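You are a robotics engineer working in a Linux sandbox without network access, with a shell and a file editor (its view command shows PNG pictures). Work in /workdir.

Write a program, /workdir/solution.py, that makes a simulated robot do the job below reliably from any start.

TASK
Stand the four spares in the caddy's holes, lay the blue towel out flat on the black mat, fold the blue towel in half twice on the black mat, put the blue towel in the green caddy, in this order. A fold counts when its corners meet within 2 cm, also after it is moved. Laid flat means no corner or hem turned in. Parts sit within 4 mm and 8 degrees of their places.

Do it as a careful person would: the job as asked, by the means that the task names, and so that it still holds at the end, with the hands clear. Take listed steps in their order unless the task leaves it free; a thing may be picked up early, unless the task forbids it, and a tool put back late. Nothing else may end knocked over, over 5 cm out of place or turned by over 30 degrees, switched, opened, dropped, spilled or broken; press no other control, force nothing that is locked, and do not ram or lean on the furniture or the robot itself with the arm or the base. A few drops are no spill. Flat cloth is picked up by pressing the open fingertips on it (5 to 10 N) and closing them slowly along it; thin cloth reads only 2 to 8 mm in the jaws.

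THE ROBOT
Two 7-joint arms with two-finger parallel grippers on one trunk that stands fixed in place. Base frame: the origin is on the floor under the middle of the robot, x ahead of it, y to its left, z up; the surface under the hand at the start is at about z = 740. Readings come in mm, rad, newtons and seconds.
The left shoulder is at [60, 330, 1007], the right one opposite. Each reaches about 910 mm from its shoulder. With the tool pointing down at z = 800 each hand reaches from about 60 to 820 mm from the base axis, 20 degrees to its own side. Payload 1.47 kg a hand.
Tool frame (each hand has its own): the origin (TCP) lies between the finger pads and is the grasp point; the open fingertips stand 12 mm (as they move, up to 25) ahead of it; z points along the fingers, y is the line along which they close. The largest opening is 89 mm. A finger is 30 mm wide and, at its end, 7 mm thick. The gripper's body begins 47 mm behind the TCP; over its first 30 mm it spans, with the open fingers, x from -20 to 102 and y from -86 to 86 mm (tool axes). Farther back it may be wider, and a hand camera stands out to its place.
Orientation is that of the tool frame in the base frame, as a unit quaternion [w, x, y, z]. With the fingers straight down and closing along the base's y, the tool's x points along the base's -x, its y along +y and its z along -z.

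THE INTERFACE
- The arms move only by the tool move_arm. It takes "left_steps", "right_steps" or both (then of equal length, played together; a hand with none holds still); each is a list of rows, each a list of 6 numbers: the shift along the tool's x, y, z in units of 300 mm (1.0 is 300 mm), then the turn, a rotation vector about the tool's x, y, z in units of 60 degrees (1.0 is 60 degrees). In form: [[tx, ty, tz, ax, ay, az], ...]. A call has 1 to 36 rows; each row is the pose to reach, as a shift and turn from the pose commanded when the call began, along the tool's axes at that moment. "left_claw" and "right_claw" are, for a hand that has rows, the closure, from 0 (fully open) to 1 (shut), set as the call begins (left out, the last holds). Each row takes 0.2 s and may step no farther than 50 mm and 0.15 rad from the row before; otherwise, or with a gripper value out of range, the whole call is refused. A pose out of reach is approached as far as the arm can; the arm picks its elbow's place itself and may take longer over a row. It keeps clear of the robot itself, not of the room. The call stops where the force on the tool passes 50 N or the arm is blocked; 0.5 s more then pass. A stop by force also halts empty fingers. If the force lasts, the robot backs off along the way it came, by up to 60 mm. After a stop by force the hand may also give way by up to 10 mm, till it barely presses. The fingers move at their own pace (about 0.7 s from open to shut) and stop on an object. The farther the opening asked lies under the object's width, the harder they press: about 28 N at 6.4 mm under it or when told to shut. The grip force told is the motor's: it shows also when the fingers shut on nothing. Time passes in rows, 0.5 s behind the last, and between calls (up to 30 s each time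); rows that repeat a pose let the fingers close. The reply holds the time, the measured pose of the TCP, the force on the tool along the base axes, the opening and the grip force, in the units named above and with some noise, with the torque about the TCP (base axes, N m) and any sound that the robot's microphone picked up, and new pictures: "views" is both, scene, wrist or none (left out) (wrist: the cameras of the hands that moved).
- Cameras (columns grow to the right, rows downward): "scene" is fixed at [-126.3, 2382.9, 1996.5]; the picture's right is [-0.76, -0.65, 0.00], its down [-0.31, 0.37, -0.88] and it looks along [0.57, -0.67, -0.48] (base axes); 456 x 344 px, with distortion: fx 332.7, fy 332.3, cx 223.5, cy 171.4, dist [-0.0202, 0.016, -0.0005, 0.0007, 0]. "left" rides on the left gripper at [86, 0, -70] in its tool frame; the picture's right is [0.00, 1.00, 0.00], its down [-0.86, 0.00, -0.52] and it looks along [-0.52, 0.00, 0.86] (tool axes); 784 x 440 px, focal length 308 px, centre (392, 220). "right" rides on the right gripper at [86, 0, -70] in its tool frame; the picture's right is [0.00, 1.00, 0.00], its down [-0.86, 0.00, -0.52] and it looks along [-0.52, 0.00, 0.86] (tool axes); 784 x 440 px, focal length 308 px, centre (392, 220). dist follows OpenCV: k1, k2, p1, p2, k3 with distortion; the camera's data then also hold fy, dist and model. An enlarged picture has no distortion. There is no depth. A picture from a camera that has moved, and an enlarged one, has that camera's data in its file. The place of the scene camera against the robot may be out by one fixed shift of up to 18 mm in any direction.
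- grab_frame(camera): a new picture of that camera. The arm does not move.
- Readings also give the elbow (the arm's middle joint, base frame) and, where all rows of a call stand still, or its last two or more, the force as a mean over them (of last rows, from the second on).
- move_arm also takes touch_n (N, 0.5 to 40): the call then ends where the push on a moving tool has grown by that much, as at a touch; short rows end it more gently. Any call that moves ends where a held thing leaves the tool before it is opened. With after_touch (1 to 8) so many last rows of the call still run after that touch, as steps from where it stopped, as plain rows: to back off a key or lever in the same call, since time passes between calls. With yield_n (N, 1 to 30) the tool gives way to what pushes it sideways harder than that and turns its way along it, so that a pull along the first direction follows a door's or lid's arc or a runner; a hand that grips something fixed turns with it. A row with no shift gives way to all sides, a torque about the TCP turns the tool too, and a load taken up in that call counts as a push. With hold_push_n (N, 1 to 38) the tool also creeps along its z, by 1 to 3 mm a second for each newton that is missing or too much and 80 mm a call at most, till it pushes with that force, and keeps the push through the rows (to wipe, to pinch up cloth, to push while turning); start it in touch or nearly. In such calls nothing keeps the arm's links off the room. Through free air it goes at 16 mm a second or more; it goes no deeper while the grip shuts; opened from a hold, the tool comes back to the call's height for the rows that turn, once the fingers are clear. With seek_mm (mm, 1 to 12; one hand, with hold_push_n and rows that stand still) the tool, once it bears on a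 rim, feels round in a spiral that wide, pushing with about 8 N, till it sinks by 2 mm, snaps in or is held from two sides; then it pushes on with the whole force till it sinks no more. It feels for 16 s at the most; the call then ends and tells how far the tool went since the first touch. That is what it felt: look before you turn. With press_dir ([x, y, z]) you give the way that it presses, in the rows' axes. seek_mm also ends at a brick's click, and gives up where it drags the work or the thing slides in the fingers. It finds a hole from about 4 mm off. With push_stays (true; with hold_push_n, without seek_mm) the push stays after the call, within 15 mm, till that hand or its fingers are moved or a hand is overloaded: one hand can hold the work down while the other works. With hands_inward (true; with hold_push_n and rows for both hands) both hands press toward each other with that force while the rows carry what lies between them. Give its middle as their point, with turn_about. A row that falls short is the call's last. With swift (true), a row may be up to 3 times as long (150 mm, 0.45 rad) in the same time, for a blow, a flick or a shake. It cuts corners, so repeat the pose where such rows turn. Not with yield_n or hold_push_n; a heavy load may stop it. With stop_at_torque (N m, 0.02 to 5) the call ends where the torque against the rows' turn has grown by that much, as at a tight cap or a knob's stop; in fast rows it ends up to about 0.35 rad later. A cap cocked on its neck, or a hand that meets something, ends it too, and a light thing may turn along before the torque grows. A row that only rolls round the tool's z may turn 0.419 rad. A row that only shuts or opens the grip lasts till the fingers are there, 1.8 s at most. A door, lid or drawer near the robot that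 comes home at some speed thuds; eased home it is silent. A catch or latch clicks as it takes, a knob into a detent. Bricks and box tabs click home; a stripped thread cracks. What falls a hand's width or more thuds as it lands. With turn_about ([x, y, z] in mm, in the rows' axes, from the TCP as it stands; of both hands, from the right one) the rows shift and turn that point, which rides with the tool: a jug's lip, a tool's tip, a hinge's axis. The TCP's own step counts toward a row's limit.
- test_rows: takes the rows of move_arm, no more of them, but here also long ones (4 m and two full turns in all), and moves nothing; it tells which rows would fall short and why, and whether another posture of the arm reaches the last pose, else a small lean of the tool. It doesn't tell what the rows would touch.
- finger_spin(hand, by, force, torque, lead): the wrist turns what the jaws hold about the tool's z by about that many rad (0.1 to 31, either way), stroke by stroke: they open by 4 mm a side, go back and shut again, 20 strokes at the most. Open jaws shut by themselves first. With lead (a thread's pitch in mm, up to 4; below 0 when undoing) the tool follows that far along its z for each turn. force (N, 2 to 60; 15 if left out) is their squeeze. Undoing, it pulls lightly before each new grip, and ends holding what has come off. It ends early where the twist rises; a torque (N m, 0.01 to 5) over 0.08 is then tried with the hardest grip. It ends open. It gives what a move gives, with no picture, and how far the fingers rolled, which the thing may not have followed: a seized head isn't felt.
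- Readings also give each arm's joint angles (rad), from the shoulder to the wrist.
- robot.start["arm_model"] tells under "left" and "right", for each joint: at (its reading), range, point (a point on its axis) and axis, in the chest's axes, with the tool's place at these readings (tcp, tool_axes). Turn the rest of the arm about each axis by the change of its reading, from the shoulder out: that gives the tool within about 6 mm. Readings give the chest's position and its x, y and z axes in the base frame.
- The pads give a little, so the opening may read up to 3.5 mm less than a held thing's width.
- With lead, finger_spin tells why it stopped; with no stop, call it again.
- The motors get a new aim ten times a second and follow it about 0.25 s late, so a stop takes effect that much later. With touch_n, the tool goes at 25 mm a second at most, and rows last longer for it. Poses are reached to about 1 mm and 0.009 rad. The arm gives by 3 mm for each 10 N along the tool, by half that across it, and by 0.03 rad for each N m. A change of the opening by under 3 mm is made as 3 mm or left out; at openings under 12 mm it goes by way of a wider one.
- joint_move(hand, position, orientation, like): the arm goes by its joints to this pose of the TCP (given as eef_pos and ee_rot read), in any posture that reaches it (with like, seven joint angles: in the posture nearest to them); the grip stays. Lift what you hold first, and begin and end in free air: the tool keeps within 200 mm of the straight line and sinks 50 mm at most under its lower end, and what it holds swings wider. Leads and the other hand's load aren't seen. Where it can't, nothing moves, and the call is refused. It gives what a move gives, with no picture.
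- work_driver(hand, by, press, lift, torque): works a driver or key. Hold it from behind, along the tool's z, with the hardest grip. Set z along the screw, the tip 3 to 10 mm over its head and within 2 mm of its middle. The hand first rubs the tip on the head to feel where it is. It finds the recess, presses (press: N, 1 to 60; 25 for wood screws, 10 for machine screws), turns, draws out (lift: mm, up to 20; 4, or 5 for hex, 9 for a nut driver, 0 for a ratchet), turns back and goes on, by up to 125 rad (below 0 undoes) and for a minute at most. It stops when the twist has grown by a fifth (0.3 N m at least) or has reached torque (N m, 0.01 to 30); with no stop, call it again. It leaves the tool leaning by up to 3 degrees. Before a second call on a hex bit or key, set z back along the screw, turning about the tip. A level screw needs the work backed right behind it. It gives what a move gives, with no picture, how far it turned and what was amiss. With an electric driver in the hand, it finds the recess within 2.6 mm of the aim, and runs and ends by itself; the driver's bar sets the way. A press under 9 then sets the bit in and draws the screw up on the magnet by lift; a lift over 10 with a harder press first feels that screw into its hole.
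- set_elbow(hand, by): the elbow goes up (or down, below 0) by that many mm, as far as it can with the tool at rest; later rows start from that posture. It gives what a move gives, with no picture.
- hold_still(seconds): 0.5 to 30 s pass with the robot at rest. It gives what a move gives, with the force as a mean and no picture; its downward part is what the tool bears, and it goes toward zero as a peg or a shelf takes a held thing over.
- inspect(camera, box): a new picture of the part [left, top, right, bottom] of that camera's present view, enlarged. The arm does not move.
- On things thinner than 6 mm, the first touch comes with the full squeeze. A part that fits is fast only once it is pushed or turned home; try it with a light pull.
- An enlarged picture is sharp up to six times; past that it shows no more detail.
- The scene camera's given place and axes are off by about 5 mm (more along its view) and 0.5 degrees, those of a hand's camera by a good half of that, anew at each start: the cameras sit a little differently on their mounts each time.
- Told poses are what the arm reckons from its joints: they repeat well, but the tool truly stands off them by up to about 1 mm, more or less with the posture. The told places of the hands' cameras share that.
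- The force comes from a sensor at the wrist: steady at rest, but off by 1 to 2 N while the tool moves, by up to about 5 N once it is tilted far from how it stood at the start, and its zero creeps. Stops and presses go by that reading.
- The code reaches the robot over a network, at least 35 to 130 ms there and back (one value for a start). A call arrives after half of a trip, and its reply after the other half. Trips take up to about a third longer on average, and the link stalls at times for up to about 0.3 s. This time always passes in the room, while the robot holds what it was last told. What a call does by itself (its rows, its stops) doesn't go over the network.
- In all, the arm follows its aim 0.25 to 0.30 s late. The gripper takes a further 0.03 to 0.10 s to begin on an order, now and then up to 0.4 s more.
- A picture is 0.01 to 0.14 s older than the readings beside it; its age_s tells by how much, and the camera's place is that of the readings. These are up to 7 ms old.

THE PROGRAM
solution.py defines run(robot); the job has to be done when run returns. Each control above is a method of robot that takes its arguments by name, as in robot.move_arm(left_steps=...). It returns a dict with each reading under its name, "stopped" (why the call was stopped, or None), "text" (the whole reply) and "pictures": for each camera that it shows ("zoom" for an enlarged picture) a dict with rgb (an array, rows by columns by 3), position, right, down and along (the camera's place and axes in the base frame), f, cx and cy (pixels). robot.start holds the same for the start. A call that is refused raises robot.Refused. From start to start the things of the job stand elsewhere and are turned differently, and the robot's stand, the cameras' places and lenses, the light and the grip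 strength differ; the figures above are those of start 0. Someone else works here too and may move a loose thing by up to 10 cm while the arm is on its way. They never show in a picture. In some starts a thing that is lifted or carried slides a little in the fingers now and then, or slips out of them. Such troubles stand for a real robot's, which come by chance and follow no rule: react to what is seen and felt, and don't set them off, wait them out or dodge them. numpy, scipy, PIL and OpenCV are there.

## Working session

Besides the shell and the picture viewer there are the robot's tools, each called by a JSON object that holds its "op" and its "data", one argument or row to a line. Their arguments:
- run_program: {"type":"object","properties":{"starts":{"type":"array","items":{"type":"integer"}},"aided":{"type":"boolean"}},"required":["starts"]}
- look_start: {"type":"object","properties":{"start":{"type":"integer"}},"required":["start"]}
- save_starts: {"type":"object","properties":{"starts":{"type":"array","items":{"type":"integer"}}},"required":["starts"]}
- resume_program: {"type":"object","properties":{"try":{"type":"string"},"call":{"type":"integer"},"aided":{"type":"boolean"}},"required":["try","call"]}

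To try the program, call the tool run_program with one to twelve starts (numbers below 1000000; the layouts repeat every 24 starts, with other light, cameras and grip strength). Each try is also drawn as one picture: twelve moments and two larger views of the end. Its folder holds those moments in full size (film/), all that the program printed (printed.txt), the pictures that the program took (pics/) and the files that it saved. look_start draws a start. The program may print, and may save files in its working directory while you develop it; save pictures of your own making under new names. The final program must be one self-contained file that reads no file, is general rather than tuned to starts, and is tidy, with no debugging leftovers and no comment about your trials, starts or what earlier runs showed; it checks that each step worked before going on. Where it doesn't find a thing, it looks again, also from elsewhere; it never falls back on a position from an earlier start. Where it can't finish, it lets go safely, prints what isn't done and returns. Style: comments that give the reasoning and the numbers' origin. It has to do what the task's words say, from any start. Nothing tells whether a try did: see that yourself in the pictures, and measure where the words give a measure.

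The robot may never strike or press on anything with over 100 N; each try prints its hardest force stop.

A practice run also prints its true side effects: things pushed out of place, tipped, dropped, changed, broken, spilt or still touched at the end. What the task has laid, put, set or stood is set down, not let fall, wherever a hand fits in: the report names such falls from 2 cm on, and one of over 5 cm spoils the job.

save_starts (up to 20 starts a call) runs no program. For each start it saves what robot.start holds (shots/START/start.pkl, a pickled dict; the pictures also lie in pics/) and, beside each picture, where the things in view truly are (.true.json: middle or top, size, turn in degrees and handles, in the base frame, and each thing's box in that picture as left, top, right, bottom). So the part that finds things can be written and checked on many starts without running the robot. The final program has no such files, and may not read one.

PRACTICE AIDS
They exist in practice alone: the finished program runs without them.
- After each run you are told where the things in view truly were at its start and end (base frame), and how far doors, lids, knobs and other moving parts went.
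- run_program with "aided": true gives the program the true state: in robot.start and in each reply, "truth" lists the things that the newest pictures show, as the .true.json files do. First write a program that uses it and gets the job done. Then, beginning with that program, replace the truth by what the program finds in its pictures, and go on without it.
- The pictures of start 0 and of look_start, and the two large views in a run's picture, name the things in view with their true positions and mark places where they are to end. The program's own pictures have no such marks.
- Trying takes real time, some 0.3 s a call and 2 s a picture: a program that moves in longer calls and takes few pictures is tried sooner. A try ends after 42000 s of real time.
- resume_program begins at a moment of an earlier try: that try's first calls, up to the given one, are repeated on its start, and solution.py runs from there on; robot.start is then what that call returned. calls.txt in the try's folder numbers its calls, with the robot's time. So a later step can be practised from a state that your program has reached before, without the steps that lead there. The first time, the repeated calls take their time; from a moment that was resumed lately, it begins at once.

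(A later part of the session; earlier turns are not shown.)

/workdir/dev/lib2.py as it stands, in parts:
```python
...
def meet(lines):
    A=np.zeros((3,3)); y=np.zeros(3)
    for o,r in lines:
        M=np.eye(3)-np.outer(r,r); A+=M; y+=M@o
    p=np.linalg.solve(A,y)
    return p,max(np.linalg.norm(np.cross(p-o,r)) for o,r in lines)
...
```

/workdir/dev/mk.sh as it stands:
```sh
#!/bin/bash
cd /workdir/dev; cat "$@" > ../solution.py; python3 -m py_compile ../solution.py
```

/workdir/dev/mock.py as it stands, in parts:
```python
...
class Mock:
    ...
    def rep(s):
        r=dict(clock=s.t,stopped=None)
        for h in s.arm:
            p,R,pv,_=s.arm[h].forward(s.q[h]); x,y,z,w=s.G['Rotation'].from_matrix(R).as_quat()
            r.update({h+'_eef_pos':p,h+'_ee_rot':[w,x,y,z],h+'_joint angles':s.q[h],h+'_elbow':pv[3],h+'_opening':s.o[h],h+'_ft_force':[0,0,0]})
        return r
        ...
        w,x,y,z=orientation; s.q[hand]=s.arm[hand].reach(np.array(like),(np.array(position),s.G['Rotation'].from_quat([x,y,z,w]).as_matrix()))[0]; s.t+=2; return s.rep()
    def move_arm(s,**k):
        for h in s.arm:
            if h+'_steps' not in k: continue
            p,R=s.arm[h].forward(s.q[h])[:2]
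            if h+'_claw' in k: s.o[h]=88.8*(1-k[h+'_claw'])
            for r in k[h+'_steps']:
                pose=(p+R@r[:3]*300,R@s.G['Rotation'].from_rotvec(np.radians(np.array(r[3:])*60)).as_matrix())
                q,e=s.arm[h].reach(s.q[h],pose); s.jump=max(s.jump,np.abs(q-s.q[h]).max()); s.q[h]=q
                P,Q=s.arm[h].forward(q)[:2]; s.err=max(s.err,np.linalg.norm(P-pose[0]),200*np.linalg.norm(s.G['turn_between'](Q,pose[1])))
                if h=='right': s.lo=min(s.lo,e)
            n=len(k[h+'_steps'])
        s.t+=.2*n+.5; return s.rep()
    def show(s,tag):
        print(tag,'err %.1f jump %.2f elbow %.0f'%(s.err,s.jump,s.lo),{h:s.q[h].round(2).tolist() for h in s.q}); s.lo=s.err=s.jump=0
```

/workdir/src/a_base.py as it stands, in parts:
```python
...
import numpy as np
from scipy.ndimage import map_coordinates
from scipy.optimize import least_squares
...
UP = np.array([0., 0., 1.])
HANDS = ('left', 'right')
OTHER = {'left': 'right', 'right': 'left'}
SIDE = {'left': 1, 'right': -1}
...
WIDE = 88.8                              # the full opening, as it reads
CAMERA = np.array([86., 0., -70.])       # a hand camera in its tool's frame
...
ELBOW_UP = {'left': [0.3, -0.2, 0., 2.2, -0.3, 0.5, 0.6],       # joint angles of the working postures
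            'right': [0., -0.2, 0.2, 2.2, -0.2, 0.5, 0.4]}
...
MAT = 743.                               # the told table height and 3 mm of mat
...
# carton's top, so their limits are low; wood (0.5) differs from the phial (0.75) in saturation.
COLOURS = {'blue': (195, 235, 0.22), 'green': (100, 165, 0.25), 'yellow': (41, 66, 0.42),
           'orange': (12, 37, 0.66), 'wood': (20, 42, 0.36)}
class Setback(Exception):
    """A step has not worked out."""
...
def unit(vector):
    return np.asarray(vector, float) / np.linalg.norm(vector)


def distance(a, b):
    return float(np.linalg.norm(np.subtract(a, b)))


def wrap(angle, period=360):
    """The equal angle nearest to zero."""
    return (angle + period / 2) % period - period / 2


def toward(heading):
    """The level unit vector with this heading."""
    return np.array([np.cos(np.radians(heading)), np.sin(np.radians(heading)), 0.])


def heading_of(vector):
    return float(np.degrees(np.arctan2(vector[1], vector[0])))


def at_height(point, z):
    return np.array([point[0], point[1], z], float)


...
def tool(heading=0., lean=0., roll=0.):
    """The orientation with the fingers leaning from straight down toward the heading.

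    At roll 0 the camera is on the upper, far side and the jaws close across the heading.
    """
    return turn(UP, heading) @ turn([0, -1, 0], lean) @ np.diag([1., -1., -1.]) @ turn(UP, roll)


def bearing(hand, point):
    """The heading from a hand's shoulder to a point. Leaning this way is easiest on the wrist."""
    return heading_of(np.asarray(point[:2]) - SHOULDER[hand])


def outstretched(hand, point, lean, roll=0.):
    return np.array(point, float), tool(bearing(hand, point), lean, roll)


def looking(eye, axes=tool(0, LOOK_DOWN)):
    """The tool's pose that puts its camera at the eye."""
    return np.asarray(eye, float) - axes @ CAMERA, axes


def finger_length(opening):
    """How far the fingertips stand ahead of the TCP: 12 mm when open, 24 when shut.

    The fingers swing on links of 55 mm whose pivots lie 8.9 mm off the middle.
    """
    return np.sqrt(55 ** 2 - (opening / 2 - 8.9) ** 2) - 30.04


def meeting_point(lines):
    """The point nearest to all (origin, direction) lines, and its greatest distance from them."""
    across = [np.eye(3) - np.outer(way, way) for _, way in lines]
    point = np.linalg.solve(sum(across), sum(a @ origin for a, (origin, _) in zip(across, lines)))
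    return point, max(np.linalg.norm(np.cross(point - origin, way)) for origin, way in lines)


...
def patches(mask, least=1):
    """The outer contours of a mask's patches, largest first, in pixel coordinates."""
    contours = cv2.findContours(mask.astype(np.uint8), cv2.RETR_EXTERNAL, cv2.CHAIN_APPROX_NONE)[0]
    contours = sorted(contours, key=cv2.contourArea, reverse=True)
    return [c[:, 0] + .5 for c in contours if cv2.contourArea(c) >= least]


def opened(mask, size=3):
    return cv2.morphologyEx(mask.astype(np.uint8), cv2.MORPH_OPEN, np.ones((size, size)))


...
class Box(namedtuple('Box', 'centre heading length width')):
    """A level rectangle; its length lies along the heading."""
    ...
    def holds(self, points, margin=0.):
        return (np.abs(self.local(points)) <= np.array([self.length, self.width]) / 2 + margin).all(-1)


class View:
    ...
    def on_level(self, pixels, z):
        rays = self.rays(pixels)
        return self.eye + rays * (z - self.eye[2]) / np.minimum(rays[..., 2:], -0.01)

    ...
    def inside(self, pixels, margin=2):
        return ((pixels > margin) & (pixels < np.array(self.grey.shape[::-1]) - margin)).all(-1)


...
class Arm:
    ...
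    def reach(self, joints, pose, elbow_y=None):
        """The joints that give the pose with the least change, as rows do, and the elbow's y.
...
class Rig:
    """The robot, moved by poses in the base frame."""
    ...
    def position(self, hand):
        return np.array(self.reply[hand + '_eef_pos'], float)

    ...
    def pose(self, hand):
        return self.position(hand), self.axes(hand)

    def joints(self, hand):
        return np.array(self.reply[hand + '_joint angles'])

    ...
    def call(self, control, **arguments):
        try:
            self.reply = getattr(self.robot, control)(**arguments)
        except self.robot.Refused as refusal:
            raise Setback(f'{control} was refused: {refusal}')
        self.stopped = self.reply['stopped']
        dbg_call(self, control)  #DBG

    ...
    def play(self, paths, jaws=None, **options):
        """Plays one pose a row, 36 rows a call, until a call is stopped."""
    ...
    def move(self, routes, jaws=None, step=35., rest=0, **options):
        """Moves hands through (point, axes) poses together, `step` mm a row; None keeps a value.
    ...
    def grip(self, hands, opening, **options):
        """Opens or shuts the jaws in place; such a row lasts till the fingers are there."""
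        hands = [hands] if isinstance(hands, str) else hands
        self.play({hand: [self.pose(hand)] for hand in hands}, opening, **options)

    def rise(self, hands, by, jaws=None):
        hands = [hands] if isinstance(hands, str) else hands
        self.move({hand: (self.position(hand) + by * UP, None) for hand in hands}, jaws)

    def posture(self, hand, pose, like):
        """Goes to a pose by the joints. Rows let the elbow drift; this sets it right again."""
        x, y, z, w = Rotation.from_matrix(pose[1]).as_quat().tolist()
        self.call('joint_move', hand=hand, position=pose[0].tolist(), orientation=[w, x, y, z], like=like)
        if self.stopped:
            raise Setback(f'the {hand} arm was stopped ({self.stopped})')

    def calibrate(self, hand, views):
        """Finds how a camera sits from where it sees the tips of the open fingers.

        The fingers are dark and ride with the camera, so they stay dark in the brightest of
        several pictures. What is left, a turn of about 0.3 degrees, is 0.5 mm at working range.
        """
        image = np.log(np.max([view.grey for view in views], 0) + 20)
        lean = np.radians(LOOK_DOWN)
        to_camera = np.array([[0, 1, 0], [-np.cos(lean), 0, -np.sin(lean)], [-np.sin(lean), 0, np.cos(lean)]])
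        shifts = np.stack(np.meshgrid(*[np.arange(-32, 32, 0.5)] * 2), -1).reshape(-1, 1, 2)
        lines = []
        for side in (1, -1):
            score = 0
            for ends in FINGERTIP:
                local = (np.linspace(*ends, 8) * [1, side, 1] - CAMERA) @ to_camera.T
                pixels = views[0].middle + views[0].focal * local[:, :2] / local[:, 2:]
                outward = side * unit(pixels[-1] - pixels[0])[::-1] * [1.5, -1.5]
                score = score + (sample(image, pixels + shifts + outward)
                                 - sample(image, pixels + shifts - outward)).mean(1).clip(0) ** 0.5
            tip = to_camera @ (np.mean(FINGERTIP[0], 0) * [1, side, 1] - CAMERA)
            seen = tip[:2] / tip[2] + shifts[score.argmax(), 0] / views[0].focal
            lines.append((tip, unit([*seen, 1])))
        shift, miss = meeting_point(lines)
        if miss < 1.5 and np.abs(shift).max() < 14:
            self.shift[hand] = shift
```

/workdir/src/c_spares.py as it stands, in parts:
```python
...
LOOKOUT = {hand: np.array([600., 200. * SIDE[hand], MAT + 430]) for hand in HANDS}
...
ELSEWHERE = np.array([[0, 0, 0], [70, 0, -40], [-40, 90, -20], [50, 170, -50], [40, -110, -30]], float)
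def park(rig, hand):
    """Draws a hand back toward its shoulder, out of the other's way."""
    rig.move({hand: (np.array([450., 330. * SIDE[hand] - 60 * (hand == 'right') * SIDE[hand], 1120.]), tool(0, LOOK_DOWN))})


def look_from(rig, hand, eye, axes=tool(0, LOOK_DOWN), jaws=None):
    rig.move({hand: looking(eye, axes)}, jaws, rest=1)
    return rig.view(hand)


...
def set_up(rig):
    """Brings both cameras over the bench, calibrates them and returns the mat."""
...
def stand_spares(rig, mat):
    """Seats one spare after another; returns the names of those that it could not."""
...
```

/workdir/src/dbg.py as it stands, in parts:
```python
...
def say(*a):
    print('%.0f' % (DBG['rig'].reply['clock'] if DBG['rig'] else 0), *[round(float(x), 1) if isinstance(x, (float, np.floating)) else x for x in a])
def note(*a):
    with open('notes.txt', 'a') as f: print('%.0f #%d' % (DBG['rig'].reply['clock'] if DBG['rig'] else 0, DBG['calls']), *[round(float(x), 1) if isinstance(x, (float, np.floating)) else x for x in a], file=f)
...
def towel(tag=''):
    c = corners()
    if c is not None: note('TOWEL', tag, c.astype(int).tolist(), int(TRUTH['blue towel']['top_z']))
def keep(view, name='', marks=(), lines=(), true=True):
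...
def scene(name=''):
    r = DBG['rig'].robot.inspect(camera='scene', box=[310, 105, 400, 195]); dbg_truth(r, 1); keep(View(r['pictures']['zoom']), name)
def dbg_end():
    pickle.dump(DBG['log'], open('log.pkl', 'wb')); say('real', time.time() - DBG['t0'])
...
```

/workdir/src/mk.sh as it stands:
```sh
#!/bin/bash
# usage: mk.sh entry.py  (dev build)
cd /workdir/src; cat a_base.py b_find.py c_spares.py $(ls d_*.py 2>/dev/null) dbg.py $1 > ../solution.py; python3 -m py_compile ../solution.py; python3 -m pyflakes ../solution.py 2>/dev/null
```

```bash
cd /workdir/src && sed -i "s/COLOURS = {'blue': (195, 235, 0.22), /COLOURS = {'blue': (195, 235, 0.22), 'towel': (195, 235, 0.3), /" a_base.py && cat > d_1see.py <<'EOF'


# ---------------------------------------------------------------------------------- seeing the towel

LENGTH, WIDTH = 350., 250.
DIAGONAL = np.hypot(LENGTH, WIDTH)
CLOTH = MAT + 2.5                        # the top of one layer on the mat

# point: where the two hems would meet. inward: the heading of the line that halves their angle.
# gap: how far the cloth falls short of the point; a corner that is turned in leaves 12 mm or more.
Corner = namedtuple('Corner', 'point inward angle gap')


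def towel_outline(view, area, z=CLOTH):
    """The outline of the largest blue patch within the area, a point a millimetre, or None."""
    mask = opened(view.mask('towel'), 2)
    rows, columns = np.nonzero(mask)
    mask[rows, columns] = area.holds(view.on_level(np.c_[columns, rows] + .5, z))
    found = patches(mask, (60 * view.focal / (view.eye[2] - z)) ** 2)
    if not found:
        return None
    points = view.on_level(np.vstack([found[0][::2], found[0][:1]]), z)
    along = np.r_[0, np.cumsum(np.linalg.norm(np.diff(points, axis=0), axis=1))]
    points = np.array([np.interp(np.arange(along[-1]), along, column) for column in points.T]).T
    return points if cv2.contourArea(np.float32(points[:, :2]), True) > 0 else points[::-1]


def corner_at(outline, index):
    """The corner near a point of a counter-clockwise outline, from its hems 35 to 95 mm away."""
    hems = []
    for way in (1, -1):
        points = outline[(index + way * np.arange(35, 95)) % len(outline)]
        direction = np.linalg.svd(points - points.mean(0), full_matrices=False)[2][0]
        hems.append((points.mean(0), direction * np.sign(direction @ (points[-1] - points[0]))))
    angle = (heading_of(hems[1][1]) - heading_of(hems[0][1])) % 360
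    point = meeting_point(hems)[0] if 30 < angle < 150 else outline[index]
    return Corner(point, wrap(heading_of(hems[0][1]) + angle / 2), angle, np.linalg.norm(outline - point, axis=1).min())


def corners_of(outline):
    """The places where the outline turns outward by more than 45 degrees within 50 mm each way."""
    ahead, behind = np.roll(outline, -50, 0) - outline, outline - np.roll(outline, 50, 0)
    bend = np.degrees(np.arctan2(np.cross(behind, ahead)[:, 2], (behind * ahead).sum(1)))
    bend = gaussian_filter1d(bend, 8, mode='wrap')
    peaks = np.nonzero((bend > 45) & (bend == maximum_filter1d(bend, 81, mode='wrap')))[0]
    return [corner_at(outline, index) for index in peaks]


def lowest_ray(view, top, ahead):
    """The line of sight to the lowest point of the cloth that hangs from the top, and that point.

    The point is taken to lie in the upright plane through the top that faces the heading `ahead`.
    """
    mask = opened(view.mask('towel'), 2)
    rows, columns = np.nonzero(mask)
    rays = view.rays(np.c_[columns, rows] + .5)
    points = view.eye + rays * ((top - view.eye) @ toward(ahead) / np.maximum(rays @ toward(ahead), 0.05))[:, None]
    mask[rows, columns] = (np.abs((points - top) @ toward(ahead + 90)) < 130) & (points[:, 2] > top[2] - 560)
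    count, labels, sizes, _ = cv2.connectedComponentsWithStats(mask)
    if count < 2 or sizes[1:, cv2.CC_STAT_AREA].max() < 300:
        raise Setback('the towel does not hang from the hand')
    heights = np.where(labels[rows, columns] == 1 + sizes[1:, cv2.CC_STAT_AREA].argmax(), points[:, 2], np.inf)
    lowest = heights < heights.min() + 2
    keep(view, 'lowest', [points[lowest].mean(0)])  #DBG
    return (view.eye, unit(rays[lowest].mean(0))), points[lowest].mean(0)
EOF
sed -i 's/from scipy.ndimage import map_coordinates/from scipy.ndimage import gaussian_filter1d, map_coordinates, maximum_filter1d/' a_base.py
cat > d_2spread.py <<'EOF'


# ---------------------------------------------------------------------------------- handling cloth

EMPTY = 0.9                              # shut jaws read up to 0.4 mm; with one layer in them, 1.5 or more
PINCH = 44                               # jaws this wide raise a ridge; narrower ones slide over the cloth


def touching(point, axes, opening, z=MAT):
    """The pose in which the fingertips' lowest edge is at this height over the point."""
    edge = [-15 * np.sign(axes[2, 0]) * (abs(axes[2, 0]) > 0.05), 0, finger_length(opening)]
    return at_height(point, z) - axes @ edge, axes


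def raised(pose, by):
    return pose[0] + by * UP, pose[1]


def across(hand, heading, lean=0.):
    """The orientation with the jaws closing along the heading, leaning that way."""
    return tool(heading, lean, 90 * SIDE[hand])


def check_cloth(rig, hands):
    for hand in hands:
        if rig.opening(hand) < EMPTY:
            raise Setback(f'the {hand} hand has no cloth in it')


def pinch(rig, spots, thickness=3.):
    """Presses the open fingertips on the cloth at {hand: (point, axes)} and closes them along it."""
    poses = {hand: touching(*spot, PINCH) for hand, spot in spots.items()}
    rig.move({hand: [raised(pose, thickness + 60), raised(pose, thickness + 5)] for hand, pose in poses.items()}, PINCH)
    if thickness > 10:
        rig.move({hand: raised(pose, 5) for hand, pose in poses.items()}, step=5, touch_n=4)
    for opening in (PINCH, 0):
        rig.play({hand: [rig.pose(hand)] * 2 for hand in spots}, opening, hold_push_n=9)
    rig.rise(list(spots), 40)
    note('pinch', [rig.opening(hand) for hand in spots])  #DBG
    check_cloth(rig, spots)


def shake(rig, hands, times=2):
    """Jerks the cloth up and down by 100 mm, which shakes out folds that friction would keep."""
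    rig.play({hand: [raised(rig.pose(hand), by) for by in (-100, -100, 0, 0) * times + (0, 0, 0)] for hand in hands},
             swift=True)
    check_cloth(rig, hands)


def abreast(middle, span, lean, rolls):
    """Poses for two hands side by side; a roll of 90 turns a hand's camera toward the other."""
    return {hand: (np.array(middle, float) + [0, SIDE[hand] * span / 2, 0], tool(0, lean, SIDE[hand] * rolls[hand]))
            for hand in HANDS}


def in_turn(*stages):
    return {hand: [stage[hand] for stage in stages] for hand in HANDS}


def stretch(rig, most):
    """Draws the hands apart till the cloth pulls with 2 N; returns the span that leaves it just slack."""
    more = (most - distance(*map(rig.position, HANDS))) / 2
    rig.move({hand: (rig.position(hand) + [0, SIDE[hand] * more, 0], None) for hand in HANDS}, step=5, touch_n=2)
    check_cloth(rig, HANDS)
    note('span', distance(*map(rig.position, HANDS)), [rig.opening(hand) for hand in HANDS])  #DBG
    return distance(*map(rig.position, HANDS)) - 10


def draw_on(rig, mat, end, span, rolls):
    """Lays the cloth that hangs from both hands by drawing it on to the table over the near edge.

    Let down from above, a corner may land bent under and stay so; the edge combs it out instead.
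    """
    near = mat.point(-mat.length / 2)[0]            # the table ends 25 mm before the mat
    high = rig.position('left')[2]
    rig.move(in_turn(abreast((near - 75, end[1], high), span, 0, rolls),
                     abreast((near - 75, end[1], MAT + 90), span, 0, rolls)), rest=2)
    rig.move(in_turn(abreast((end[0] - 90, end[1], MAT + 60), span, 8, rolls),
                     abreast((end[0], end[1], MAT + 38), span, 15, rolls)), step=22)
    check_cloth(rig, HANDS)


def release(rig, hands, opening=30):
    rig.grip(hands, opening)
    rig.rise(hands, 70)


def look_at_towel(rig, hand, mat, y):
    """The towel's outline, from where the open fingers hide nothing on the table."""
    area = mat._replace(centre=mat.point(0, 90), length=mat.length + 160, width=mat.width + 270)
    for offset in ELSEWHERE * [1, -SIDE[hand], 1]:
        view = look_from(rig, hand, np.array([560, y, MAT + 430]) + offset, jaws=WIDE)
        outline = towel_outline(view, area)
        if outline is not None:
            keep(view, 'towel', [c.point for c in corners_of(outline)], [outline[::5]]); towel()  #DBG
            return outline
    raise Setback('the towel is not to be seen')


# ---------------------------------------------------------------------------------- spreading

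def hang(rig, hand, roll):
    """Holds the towel up clear of the table, where the other hand can get at its lowest point."""
    side = SIDE[hand]
    rig.move({hand: [outstretched(hand, (650, 40 * side, 1250), 55, roll * side),
                     outstretched(hand, (650, -120 * side, 1385), 78, roll * side)]}, step=45)
    shake(rig, [hand])


def stand_by(rig, hand):
    """Puts a free hand, open and level, at the side of the hanging towel."""
    rig.posture(hand, outstretched(hand, (500, 270 * SIDE[hand], 1130), 50), READY[hand])


READY = {hand: [0.15, -0.3, 0., 2.4, 0., 0.4, 0.] for hand in HANDS}


def pick_up(rig, mat):
    """Takes the towel up anyhow; returns the hand that holds it."""
    for hand in HANDS:
        rig.posture(hand, looking(LOOKOUT[hand] + [-100, 70 * SIDE[hand], 0]), ELBOW_UP[hand])
    outline = look_at_towel(rig, 'left', mat, 120)
    # Near its rim there are fewest layers. Take the easiest place to reach that is 35 mm inside.
    hand = 'left' if outline[:, 1].mean() > mat.centre[1] else 'right'
    spots = np.stack(np.meshgrid(np.arange(500., 900, 8), np.arange(-400., 400, 8)), -1).reshape(-1, 2)
    depths = np.array([cv2.pointPolygonTest(np.float32(outline[::4, :2]), tuple(spot), True) for spot in spots])
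    spots = spots[depths >= min(35, depths.max())]
    spot = spots[np.linalg.norm(spots - [600, 120 * SIDE[hand]], axis=1).argmin()]
    if hand == 'right':
        park(rig, 'left')
    pinch(rig, {hand: (spot, tool(bearing(hand, spot)))}, thickness=60)
    rig.move({hand: outstretched(hand, at_height(spot, 1050), 25)})
    return hand


def take_lowest(rig, hand):
    """Grips the lowest point of the towel that the other hand holds; returns how far down it hung.

    Of a hanging cloth that is a corner: the opposite one, if the cloth hangs by a corner.
    """
    top = rig.position(OTHER[hand]) + 20 * rig.axes(OTHER[hand])[:, 2]
    ahead = bearing(hand, top)
    forward, inward = toward(ahead), toward(ahead - 90 * SIDE[hand])
    for _ in range(3):
        # From above, the near side seems lower than it is, so the next two looks are level ones.
        line, tip = lowest_ray(look_from(rig, hand, top - 250 * forward - 200 * UP, tool(ahead, 90), WIDE), top, ahead)
        tip[2] = np.clip(tip[2] + 15, top[2] - DIAGONAL, top[2] - 215)
        eye = tip - 190 * forward + 90 * inward + 20 * UP
        side, tip = lowest_ray(look_from(rig, hand, eye, tool(ahead + 10 * SIDE[hand], 105)), top, ahead)
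        eye = at_height(top, tip[2]) + (tip - top) @ inward * inward / 2 - 170 * forward + 10 * UP
        front, _ = lowest_ray(look_from(rig, hand, eye, tool(ahead, 105)), top, ahead)
        tip, miss = meeting_point([side, front])
        note('tip', tip, miss, top[2] - tip[2]); towel()  #DBG
        if miss > 6 or distance(tip[:2], top[:2]) > 130:
            continue
        # The fingers come up round the tip from below, till 24 mm of it are between the pads.
        axes = tool(ahead, 100)
        grasp = tip + 9 * UP - 6 * forward
        rig.move({hand: [(grasp - 45 * UP, axes), (grasp, axes)]}, step=25)
        rig.grip(hand, 0)
        keep(rig.view(hand), 'taken'); note('taken', rig.opening(hand))  #DBG
        if rig.opening(hand) > EMPTY:
            return top[2] - tip[2]
        rig.move({hand: (grasp - 45 * UP - 80 * forward, axes)}, WIDE)
    raise Setback('the lowest corner could not be gripped')


def hand_over(rig, hand, length):
    """Swings the towel out beyond the lower hand's fingertips before the upper hand lets go."""
    giver, side = OTHER[hand], SIDE[hand]
    taker = np.array([590., 150 * side, 1090.])
    out = 0.85 * length * unit([0.5, -side, 0.15])
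    roll = rig_roll(rig, giver)
    rig.move({hand: [outstretched(hand, (taker + rig.position(hand)) / 2, 85, 30 * side), outstretched(hand, taker, 60, 70 * side)],
              giver: [outstretched(giver, (taker + rig.position(hand)) / 2 + 0.85 * length * unit(unit(out) + UP), 70, roll),
                      outstretched(giver, taker + out, 45, roll)]})
    scene('before giving')  #DBG
    rig.grip(giver, WIDE)
    rig.move({giver: (rig.position(giver) + [-90, -80 * side, 60], None), hand: outstretched(hand, taker + [40, 0, 90], 60, 150 * side)})
    check_cloth(rig, [hand])


def rig_roll(rig, hand):
    axes = rig.axes(hand)
    return float(np.degrees(np.arctan2(-axes[2, 1], axes[2, 0])))


def hold_diagonal(rig, hand):
    """Passes the towel from hand to hand till they hold opposite corners; returns the lower hand."""
    roll = 0
    for _ in range(5):
        hang(rig, hand, roll)
        hand, roll = OTHER[hand], 150
        stand_by(rig, hand)
        scene('hang')  #DBG
        length = take_lowest(rig, hand)
        if length > DIAGONAL - 45:
            return hand
        hand_over(rig, hand, length)
    raise Setback('the towel does not hang out to its full length')


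def lay_diagonal(rig, mat, lower):
    """Lays the towel, held by opposite corners, so that the other two stick out toward the robot."""
    side, rolls = SIDE[lower], {hand: 90 for hand in HANDS}
    middle, span = np.array([640., 0., 1090.]), DIAGONAL - 90
    start = rig.position(lower)
    between = (start + middle + [0, side * span / 2, 0]) / 2
    upper = OTHER[lower]
    rig.move({lower: outstretched(lower, between, 85, 45 * side),
              upper: outstretched(upper, between + span * unit([0, -side, 1]), 70, (rig_roll(rig, upper) - 90 * side) / 2)})
    rig.move(in_turn(abreast(middle, span, 45, rolls), abreast(middle - [60, 0, 0], span, 20, rolls)))
    span = stretch(rig, DIAGONAL + 10)
    scene('diagonal')  #DBG
    rig.move(abreast(middle - [60, 0, 0], span - 20, 20, rolls))
    shake(rig, HANDS)
    draw_on(rig, mat, (mat.point(-mat.length / 2)[0] + 245, 0), span, rolls)


def spread(rig, mat):
    lay_diagonal(rig, mat, hold_diagonal(rig, pick_up(rig, mat)))
    release(rig, ['right'])
    outline = look_at_towel(rig, 'right', mat, -60)
    note([(c.point.round(), round(c.inward), round(c.angle), round(c.gap)) for c in corners_of(outline)])  #DBG
EOF
cat > t3.py <<'EOF'
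def run(robot):
    rig = Rig(robot)
    try:
        mat = set_up(rig)
        say('left', stand_spares(rig, mat))
        note('SPARES DONE')
        spread(rig, mat)
    except Setback as e: say('SETBACK', e)
    finally: dbg_end()
EOF
./mk.sh t3.py; cd ../dev; cat > m3.py <<'EOF'
from mock import *
for f in ('a_base','b_find','c_spares','d_1see','d_2spread','dbg'): exec(open('../src/%s.py'%f).read())
m=Mock(globals()); rig=Rig(m); note=lambda *a:print('   ',*a); scene=keep=towel=lambda *a,**k:None
EMPTY=-1
mat=Box(np.array([690,-85,MAT]),0,370,390)
om=rig.move
def mv(*a,**k):
    try: om(*a,**k)
    except Setback as e: print('  !!',e)
    import inspect; f=inspect.stack()[1]; m.show(f'{f.function}:{f.lineno}')
rig.move=mv
rig.view=lambda h:type('V',(),dict(eye=rig.position(h)+rig.axes(h)@CAMERA))
Ls=[300,410]
def lowest_ray(view,top,ahead):
    t=top-Ls[0]*UP+[10,10,0]; return (view.eye,unit(t-view.eye)),t
for first in HANDS:
    for hand in HANDS: rig.posture(hand, looking(LOOKOUT[hand] + [-100, 70 * SIDE[hand], 0]), ELBOW_UP[hand])
    spot=np.array([690,200*SIDE[first]]); pinch(rig,{first:(spot,tool(bearing(first,spot)))},60); rig.move({first: outstretched(first, at_height(spot, 1050), 25)})
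    Ls[0]=300; oh=hand_over
    def ho(*a): oh(*a); Ls[0]=410
    hand_over=ho
    lay_diagonal(rig,mat,hold_diagonal(rig,first)); hand_over=oh; print()
EOF
python3 m3.py
```

```text
pinch:33 err 0.1 jump 0.23 elbow 0 {'left': [0.31, 0.74, -0.15, 1.39, 0.12, 1.03, -0.07], 'right': [0.06, -0.65, 0.11, 2.53, -0.03, 0.73, 0.18]}
pinch:35 err 0.0 jump 0.01 elbow 0 {'left': [0.31, 0.83, -0.14, 1.42, 0.13, 0.91, -0.07], 'right': [0.06, -0.65, 0.11, 2.53, -0.03, 0.73, 0.18]}
rise:365 err 0.0 jump 0.04 elbow 0 {'left': [0.31, 0.76, -0.15, 1.4, 0.12, 0.99, -0.07], 'right': [0.06, -0.65, 0.11, 2.53, -0.03, 0.73, 0.18]}
    pinch [0.0]
<module>:18 err 0.0 jump 0.09 elbow 0 {'left': [0.37, 0.24, -0.19, 1.66, 0.07, 0.81, -0.04], 'right': [0.06, -0.65, 0.11, 2.53, -0.03, 0.73, 0.18]}
hang:105 err 0.1 jump 0.15 elbow 0 {'left': [0.64, 0.34, 0.02, 1.18, -0.02, 0.26, 0.01], 'right': [0.06, -0.65, 0.11, 2.53, -0.03, 0.73, 0.18]}
look_from:17 err 0.1 jump 0.36 elbow -361 {'left': [0.63, 0.34, 0.03, 1.18, -0.03, 0.26, 0.02], 'right': [0.32, -0.16, -0.0, 2.9, 0.0, -1.17, -0.0]}
look_from:17 err 0.2 jump 0.21 elbow -301 {'left': [0.63, 0.34, 0.03, 1.18, -0.03, 0.26, 0.02], 'right': [0.53, 0.57, 0.17, 2.33, 0.48, -1.66, -0.21]}
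look_from:17 err 7.4 jump 0.16 elbow -257 {'left': [0.63, 0.34, 0.03, 1.18, -0.03, 0.26, 0.02], 'right': [0.37, 0.62, -0.05, 2.38, 0.02, -1.66, 0.02]}
    tip [ 675.5 -121.8 1080.8] 3.8189709742045156e-13 299.9999999999998
take_lowest:159 err 0.0 jump 0.08 elbow -265 {'left': [0.63, 0.34, 0.03, 1.18, -0.03, 0.26, 0.02], 'right': [0.37, 0.5, -0.05, 2.16, 0.02, -1.26, 0.01]}
    taken 0.0
hand_over:174 err 0.2 jump 0.12 elbow -334 {'left': [0.44, 0.22, -0.07, 1.68, 0.03, 0.46, -0.02], 'right': [0.32, -0.2, -0.03, 2.45, -0.17, -0.16, -1.08]}
hand_over:179 err 0.2 jump 0.13 elbow -358 {'left': [0.4, -0.18, -0.1, 1.97, 0.08, 0.57, -0.13], 'right': [0.84, -0.2, -0.54, 2.14, -0.4, 0.13, -2.3]}
hang:105 err 0.1 jump 0.18 elbow -346 {'left': [0.4, -0.18, -0.1, 1.97, 0.08, 0.57, -0.13], 'right': [1.0, 0.37, -0.45, 1.16, 0.4, 0.29, -2.86]}
look_from:17 err 0.2 jump 0.34 elbow -230 {'left': [0.32, -0.16, -0.0, 2.9, -0.0, -1.17, -0.0], 'right': [1.02, 0.38, -0.49, 1.16, 0.43, 0.29, -2.88]}
look_from:17 err 15.2 jump 0.30 elbow 0 {'left': [1.04, 0.98, -0.44, 2.28, 0.68, -1.66, 0.33], 'right': [1.02, 0.38, -0.49, 1.16, 0.43, 0.29, -2.88]}
look_from:17 err 1.0 jump 0.21 elbow 0 {'left': [1.12, 1.37, -0.88, 2.25, 0.56, -1.66, 0.91], 'right': [1.02, 0.38, -0.49, 1.16, 0.43, 0.29, -2.88]}
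    tip [675.5 141.9 970.8] 1.233257404302164e-13 410.0
take_lowest:159 err 0.0 jump 0.06 elbow 0 {'left': [1.11, 1.23, -1.07, 2.12, 0.29, -1.39, 0.92], 'right': [1.02, 0.38, -0.49, 1.16, 0.43, 0.29, -2.88]}
    taken 0.0
lay_diagonal:210 err 0.2 jump 0.22 elbow -336 {'left': [1.34, 1.25, -1.55, 2.3, -0.24, -1.2, 0.58], 'right': [1.31, -0.09, -0.91, 1.88, -0.32, 0.1, -1.85]}
lay_diagonal:212 err 0.2 jump 0.27 elbow -341 {'left': [0.84, 0.98, -1.7, 0.94, -1.93, -1.66, 1.36], 'right': [1.07, -0.05, -0.71, 1.84, -0.18, 1.02, -1.15]}
stretch:63 err 0.1 jump 0.02 elbow -346 {'left': [0.83, 0.95, -1.71, 1.09, -1.96, -1.63, 1.2], 'right': [1.03, -0.12, -0.75, 1.9, -0.21, 1.0, -1.22]}
    span 440.093288467699 [0.0, 0.0]
lay_diagonal:215 err 0.3 jump 0.04 elbow -341 {'left': [0.84, 0.96, -1.71, 1.05, -1.95, -1.63, 1.24], 'right': [1.04, -0.1, -0.73, 1.88, -0.2, 1.01, -1.19]}
    swing 30 -342.35598100962454 [ 579.8 -205.  1089.9] [ 430. -215.  833.]
draw_on:76 err 0.6 jump 0.42 elbow -342 {'left': [1.2, 0.77, -1.27, 2.02, -2.27, -1.05, 1.06], 'right': [-0.12, -0.05, 0.42, 2.52, 0.03, 0.66, -1.29]}
  !! the left hand did not reach [750. 215. 781.]
draw_on:78 err 47.0 jump 0.42 elbow -329 {'left': [0.46, 1.52, -1.52, 0.68, -1.57, -1.26, 1.35], 'right': [-0.0, 0.85, 0.23, 1.43, -0.35, 0.63, -1.18]}

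pinch:33 err 0.1 jump 0.23 elbow -330 {'left': [0.3, -0.65, -0.09, 2.52, -0.24, 0.75, 0.34], 'right': [0.11, 0.73, 0.13, 1.39, -0.1, 1.03, 0.06]}
pinch:35 err 0.0 jump 0.01 elbow -297 {'left': [0.3, -0.65, -0.09, 2.52, -0.24, 0.75, 0.34], 'right': [0.11, 0.82, 0.12, 1.42, -0.11, 0.91, 0.06]}
rise:365 err 0.0 jump 0.04 elbow -297 {'left': [0.3, -0.65, -0.09, 2.52, -0.24, 0.75, 0.34], 'right': [0.11, 0.76, 0.13, 1.4, -0.1, 0.98, 0.06]}
    pinch [0.0]
<module>:18 err 0.0 jump 0.09 elbow -314 {'left': [0.3, -0.65, -0.09, 2.52, -0.24, 0.75, 0.34], 'right': [0.06, 0.24, 0.16, 1.66, -0.06, 0.81, 0.04]}
hang:105 err 0.1 jump 0.15 elbow -313 {'left': [0.3, -0.65, -0.09, 2.52, -0.24, 0.75, 0.34], 'right': [0.4, 0.36, 0.33, 1.17, -0.29, 0.28, 0.18]}
look_from:17 err 0.2 jump 0.35 elbow -265 {'left': [0.32, -0.16, -0.0, 2.9, -0.0, -1.17, -0.0], 'right': [0.3, 0.37, 0.46, 1.16, -0.4, 0.29, 0.25]}
look_from:17 err 1.3 jump 0.20 elbow 0 {'left': [0.53, 0.54, 0.11, 2.38, 0.45, -1.66, -0.15], 'right': [0.3, 0.37, 0.46, 1.16, -0.4, 0.29, 0.25]}
look_from:17 err 7.7 jump 0.15 elbow 0 {'left': [0.38, 0.62, -0.09, 2.38, 0.0, -1.66, 0.05], 'right': [0.3, 0.37, 0.46, 1.16, -0.4, 0.29, 0.25]}
    tip [ 675.5  141.8 1080.8] 5.026501363623519e-13 300.0000000000002
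take_lowest:159 err 0.0 jump 0.07 elbow 0 {'left': [0.37, 0.49, -0.11, 2.18, -0.03, -1.27, 0.06], 'right': [0.3, 0.37, 0.46, 1.16, -0.4, 0.29, 0.25]}
    taken 0.0
hand_over:174 err 0.3 jump 0.13 elbow -310 {'left': [0.33, -0.2, -0.03, 2.45, -0.12, -0.16, -1.12], 'right': [-0.02, 0.24, 0.44, 1.68, -0.2, 0.47, 0.13]}
hand_over:179 err 0.3 jump 0.13 elbow -314 {'left': [0.8, -0.19, -0.51, 2.15, -0.38, 0.13, -2.32], 'right': [-0.14, -0.19, 0.4, 1.96, 0.26, 0.58, -0.25]}
hang:105 err 0.1 jump 0.18 elbow 0 {'left': [0.97, 0.36, -0.42, 1.17, 0.37, 0.29, -2.84], 'right': [-0.14, -0.19, 0.4, 1.96, 0.26, 0.58, -0.25]}
look_from:17 err 0.2 jump 0.35 elbow -361 {'left': [1.02, 0.37, -0.49, 1.16, 0.43, 0.29, -2.88], 'right': [0.32, -0.16, -0.0, 2.9, 0.0, -1.17, -0.0]}
look_from:17 err 12.2 jump 0.26 elbow -302 {'left': [1.02, 0.37, -0.49, 1.16, 0.43, 0.29, -2.88], 'right': [1.01, 0.96, -0.36, 2.23, 0.69, -1.66, 0.24]}
look_from:17 err 1.2 jump 0.24 elbow -106 {'left': [1.02, 0.37, -0.49, 1.16, 0.43, 0.29, -2.88], 'right': [1.12, 1.34, -0.86, 2.25, 0.56, -1.66, 0.87]}
    tip [ 675.5 -121.9  970.8] 4.0228992193293415e-13 410.00000000000034
take_lowest:159 err 0.0 jump 0.07 elbow -94 {'left': [1.02, 0.37, -0.49, 1.16, 0.43, 0.29, -2.88], 'right': [1.12, 1.2, -1.02, 2.1, 0.31, -1.36, 0.85]}
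    taken 0.0
lay_diagonal:210 err 0.2 jump 0.22 elbow -94 {'left': [1.28, -0.11, -0.9, 1.89, -0.37, 0.1, -1.8], 'right': [1.34, 1.18, -1.51, 2.29, -0.24, -1.18, 0.5]}
lay_diagonal:212 err 0.1 jump 0.25 elbow -187 {'left': [1.04, -0.05, -0.69, 1.84, -0.18, 1.02, -1.15], 'right': [0.84, 0.97, -1.67, 0.93, -1.95, -1.65, 1.37]}
stretch:63 err 0.1 jump 0.02 elbow -193 {'left': [1.01, -0.12, -0.72, 1.9, -0.2, 1.0, -1.22], 'right': [0.83, 0.93, -1.68, 1.08, -1.98, -1.61, 1.21]}
    span 440.0934269748876 [0.0, 0.0]
lay_diagonal:215 err 0.3 jump 0.04 elbow -190 {'left': [1.02, -0.1, -0.71, 1.88, -0.2, 1.01, -1.2], 'right': [0.84, 0.95, -1.68, 1.05, -1.98, -1.62, 1.25]}
draw_on:76 err 0.6 jump 0.42 elbow -190 {'left': [1.13, -0.07, -0.83, 2.52, -0.08, 0.66, -1.21], 'right': [1.2, 0.77, -1.27, 2.02, -2.26, -1.05, 1.06]}
  !! the right hand did not reach [ 750. -215.  781.]
draw_on:78 err 46.9 jump 0.42 elbow -288 {'left': [0.58, 0.93, -0.55, 1.42, 0.59, 0.69, -1.71], 'right': [0.46, 1.52, -1.52, 0.68, -1.57, -1.26, 1.35]}
```

```bash
cd /workdir/src && python3 - <<'EOF'
s=open('d_2spread.py').read()
s=s.replace("(650, -120 * side, 1385)","(680, -110 * side, 1390)")
s=s.replace("tool(ahead, 90), WIDE)","tool(ahead, 85), WIDE)").replace("90 * inward + 20 * UP","90 * inward + 50 * UP").replace("tool(ahead + 10 * SIDE[hand], 105)","tool(ahead + 5 * SIDE[hand], 90)").replace("- 170 * forward + 10 * UP","- 170 * forward + 35 * UP").replace("tool(ahead, 105)","tool(ahead, 93)").replace("axes = tool(ahead, 100)","axes = tool(ahead, 97)")
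s=s.replace("    rig.move(in_turn(abreast(middle, span, 45, rolls), abreast(middle - [60, 0, 0], span, 20, rolls)))\n","    rig.move(abreast(middle, span, 60, rolls))\n    rig.raise_elbows()\n    rig.move(abreast(middle - [60, 0, 0], span, 20, rolls))\n")
open('d_2spread.py','w').write(s)
s=open('a_base.py').read()
s=s.replace("    def calibrate(self",'''    def raise_elbows(self):
        """Rows let the elbows sag sideways, which costs the wrists their range."""
        for hand in HANDS:
            note('elbow', hand, self.reply[hand + '_elbow'], self.joints(hand))  #DBG
            self.call('set_elbow', hand=hand, by=200)
            note('   ->', self.reply[hand + '_elbow'], self.joints(hand), self.stopped)  #DBG

    def calibrate(self''')
open('a_base.py','w').write(s)
s=open('../dev/mock.py').read()
s=s.replace("    def move_arm(",'''    def set_elbow(s,hand,by):
        a=s.arm[hand]; q=s.q[hand]; pose=a.forward(q)[:2]
        for d in (8,-8):
            for _ in range(60):
                e=a.forward(q)[2][3]; q2=a.reach(q,pose,e[1]+d)[0]
                if a.forward(q2)[2][3][2]<=e[2]+0.01: break
                q=q2
        s.q[hand]=q; return s.rep()
    def move_arm(''')
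open('../dev/mock.py','w').write(s)
EOF
./mk.sh t3.py; cd ../dev; python3 m3.py | grep -v "err 0\.[0-9] jump 0\.[012]" | cut -c1-170
```

```text
    pinch [0.0]
look_from:17 err 0.1 jump 0.41 elbow -358 {'left': [0.61, 0.44, 0.0, 1.02, -0.0, 0.32, 0.0], 'right': [0.32, -0.18, 0.0, 2.83, -0.0, -0.99, 0.0]}
    tip [ 705.9 -111.2 1085.8] 5.237331410902011e-13 300.0000000000007
    taken 0.0
look_from:17 err 0.3 jump 0.40 elbow -218 {'left': [0.32, -0.18, -0.0, 2.83, -0.0, -0.99, 0.0], 'right': [0.94, 0.48, -0.5, 0.99, 0.48, 0.36, -2.88]}
    tip [705.8 131.3 975.7] 1.343470785371113e-13 410.0
    taken 0.0
lay_diagonal:212 err 22.7 jump 0.74 elbow -338 {'left': [0.6, 0.14, -0.03, 1.87, 1.87, -0.51, -3.05], 'right': [0.95, -0.08, -0.69, 2.12, -1.43, 0.25, -0.06]}
    elbow left [ 137.8  278.8 1289.8] [ 0.6  0.1 -0.   1.9  1.9 -0.5 -3.1]
       -> [ 141.6  285.3 1289.9] [ 0.4  0.1  0.2  1.9  1.8 -0.5 -3. ] None
    elbow right [  97.4 -335.7 1302.4] [ 0.9 -0.1 -0.7  2.1 -1.4  0.2 -0.1]
       -> [  93.9 -322.6 1302.8] [ 0.2 -0.1 -0.   2.1 -1.4  0.2 -0.1] None
  !! the left hand did not reach [ 580.  170. 1090.]
lay_diagonal:214 err 184.3 jump 1.22 elbow -327 {'left': [-0.06, 1.02, 1.73, 0.78, 1.69, -1.66, -3.05], 'right': [0.43, -0.04, -0.09, 1.84, -0.14, 1.01, -1.17]}
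    span 439.6908855167971 [0.0, 0.0]
  !! the left hand did not reach [ 580.  205. 1090.]
lay_diagonal:217 err 181.9 jump 0.04 elbow -329 {'left': [-0.21, 1.04, 1.8, 0.91, 1.7, -1.66, -3.05], 'right': [0.4, -0.08, -0.13, 1.89, -0.12, 1.0, -1.25]}
draw_on:76 err 122.7 jump 0.49 elbow -352 {'left': [-0.66, 1.52, 1.74, 2.1, 1.7, -1.66, -3.05], 'right': [0.43, -0.04, -0.13, 2.52, -0.01, 0.66, -1.26]}
  !! the left hand did not reach [750. 215. 781.]
draw_on:78 err 248.5 jump 0.32 elbow -313 {'left': [-0.14, 1.5, 1.48, 0.71, 1.55, -1.24, -3.05], 'right': [0.28, 0.84, -0.13, 1.44, 0.08, 0.61, -1.43]}

    pinch [0.0]
look_from:17 err 0.2 jump 0.40 elbow -260 {'left': [0.32, -0.18, -0.0, 2.83, -0.0, -0.99, 0.0], 'right': [0.35, 0.47, 0.41, 1.0, -0.39, 0.35, 0.21]}
    tip [ 705.9  131.2 1085.7] 1.800353211837081e-13 300.0000000000002
    taken 0.0
look_from:17 err 0.3 jump 0.40 elbow -358 {'left': [0.94, 0.48, -0.5, 1.0, 0.48, 0.36, -2.88], 'right': [0.32, -0.18, 0.0, 2.83, -0.0, -0.99, 0.0]}
    tip [ 705.8 -111.3  975.7] 8.709584642567778e-14 410.0000000000001
    taken 0.0
lay_diagonal:212 err 22.9 jump 0.74 elbow -287 {'left': [0.9, -0.08, -0.65, 2.12, -1.42, 0.24, -0.06], 'right': [0.6, 0.14, -0.03, 1.87, 1.87, -0.51, -3.05]}
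    elbow left [  97.   334.5 1302.4] [ 0.9 -0.1 -0.6  2.1 -1.4  0.2 -0.1]
       -> [  93.5  321.4 1302.7] [ 0.2 -0.1  0.   2.1 -1.4  0.2 -0.1] None
    elbow right [ 138.  -278.9 1289.8] [ 0.6  0.1 -0.   1.9  1.9 -0.5 -3.1]
       -> [ 141.8 -285.5 1289.9] [ 0.4  0.1  0.2  1.9  1.8 -0.5 -3. ] None
  !! the right elbow would meet the wall
stretch:63 err 2.4 jump 0.02 elbow -301 {'left': [0.12, -0.09, -0.02, 2.17, -1.39, 0.09, -0.14], 'right': [0.29, 0.06, 0.18, 1.97, 1.83, -0.43, -3.05]}
    span 440.1039628227883 [0.0, 0.0]
    swing 120 -301.0341525300246 [ 639.9 -220.1 1089.9] [ 580.  -205.1 1090. ]
lay_diagonal:217 err 0.3 jump 0.56 elbow -163 {'left': [0.43, -0.08, -0.16, 1.89, -0.12, 1.0, -1.25], 'right': [1.77, 0.63, -1.86, 1.85, 0.68, 1.17, -1.79]}
```

```bash
cd /workdir/src && python3 - <<'EOF'
s=open('d_2spread.py').read()
s=s.replace("    rig.move(abreast(middle, span, 60, rolls))\n    rig.raise_elbows()\n","    rig.move({hand: outstretched(hand, pose[0], 35, 90 * SIDE[hand]) for hand, pose in abreast(middle, span, 0, rolls).items()})\n    rig.raise_elbows()\n")
open('d_2spread.py','w').write(s)
EOF
./mk.sh t3.py; cd ../dev; python3 m3.py | grep -v "err 0\.[0-9] jump 0\.[012]" | cut -c1-170
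```

```text
    pinch [0.0]
look_from:17 err 0.1 jump 0.41 elbow -358 {'left': [0.61, 0.44, 0.0, 1.02, -0.0, 0.32, 0.0], 'right': [0.32, -0.18, 0.0, 2.83, -0.0, -0.99, 0.0]}
    tip [ 705.9 -111.2 1085.8] 5.237331410902011e-13 300.0000000000007
    taken 0.0
look_from:17 err 0.3 jump 0.40 elbow -218 {'left': [0.32, -0.18, -0.0, 2.83, -0.0, -0.99, 0.0], 'right': [0.94, 0.48, -0.5, 0.99, 0.48, 0.36, -2.88]}
    tip [705.8 131.3 975.7] 1.343470785371113e-13 410.0
    taken 0.0
lay_diagonal:212 err 0.2 jump 1.32 elbow -339 {'left': [0.55, 0.52, -0.55, 1.05, -2.76, -1.03, 1.36], 'right': [1.28, -0.01, -1.0, 1.95, -0.02, 0.59, -1.56]}
    elbow left [ 232.   256.  1238.6] [ 0.6  0.5 -0.5  1.  -2.8 -1.   1.4]
       -> [ 236.1  276.8 1241.2] [ 0.3  0.5 -0.1  1.  -3.1 -1.   1.5] None
    elbow right [ 109.5 -319.5 1300.5] [ 1.3 -0.  -1.   1.9 -0.   0.6 -1.6]
       -> [ 109.5 -319.5 1300.5] [ 1.3 -0.  -1.   1.9 -0.   0.6 -1.6] None
    span 440.09221981055964 [0.0, 0.0]
    swing 60 -359.54640787913627 [ 579.8 -205.  1089.9] [ 430. -215.  833.]
draw_on:76 err 0.5 jump 0.41 elbow -360 {'left': [0.57, 0.41, -0.35, 1.94, -2.96, -0.83, 1.69], 'right': [-0.57, -0.07, 0.88, 2.52, 0.09, 0.66, -1.33]}
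  !! the left hand did not reach [750. 215. 781.]
draw_on:78 err 47.2 jump 0.67 elbow -372 {'left': [0.41, 1.53, -1.53, 0.57, -1.57, -1.28, 1.4], 'right': [-0.2, 0.92, 0.51, 1.41, -0.67, 0.71, -1.02]}

    pinch [0.0]
look_from:17 err 0.2 jump 0.40 elbow -260 {'left': [0.32, -0.18, -0.0, 2.83, -0.0, -0.99, 0.0], 'right': [0.35, 0.47, 0.41, 1.0, -0.39, 0.35, 0.21]}
    tip [ 705.9  131.2 1085.7] 1.800353211837081e-13 300.0000000000002
    taken 0.0
look_from:17 err 0.3 jump 0.40 elbow -358 {'left': [0.94, 0.48, -0.5, 1.0, 0.48, 0.36, -2.88], 'right': [0.32, -0.18, 0.0, 2.83, -0.0, -0.99, 0.0]}
    tip [ 705.8 -111.3  975.7] 8.709584642567778e-14 410.0000000000001
    taken 0.0
lay_diagonal:212 err 0.2 jump 1.32 elbow -316 {'left': [1.26, -0.01, -0.99, 1.95, -0.02, 0.59, -1.56], 'right': [0.55, 0.52, -0.54, 1.05, -2.76, -1.03, 1.36]}
    elbow left [ 109.5  319.7 1300.4] [ 1.3 -0.  -1.   1.9 -0.   0.6 -1.6]
       -> [ 109.5  319.7 1300.4] [ 1.3 -0.  -1.   1.9 -0.   0.6 -1.6] None
    elbow right [ 232.3 -256.1 1238.4] [ 0.6  0.5 -0.5  1.  -2.8 -1.   1.4]
       -> [ 236.3 -276.9 1241.1] [ 0.3  0.5 -0.1  1.  -3.1 -1.   1.5] None
    span 440.0923233980937 [0.0, 0.0]
draw_on:76 err 0.4 jump 0.41 elbow -282 {'left': [1.52, -0.13, -1.23, 2.52, -0.19, 0.67, -1.12], 'right': [0.57, 0.41, -0.35, 1.94, -2.96, -0.83, 1.7]}
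  !! the right hand did not reach [ 750. -215.  781.]
draw_on:78 err 47.1 jump 0.67 elbow -304 {'left': [0.68, 1.0, -0.71, 1.4, 0.78, 0.75, -1.8], 'right': [0.41, 1.53, -1.53, 0.56, -1.57, -1.28, 1.41]}
```

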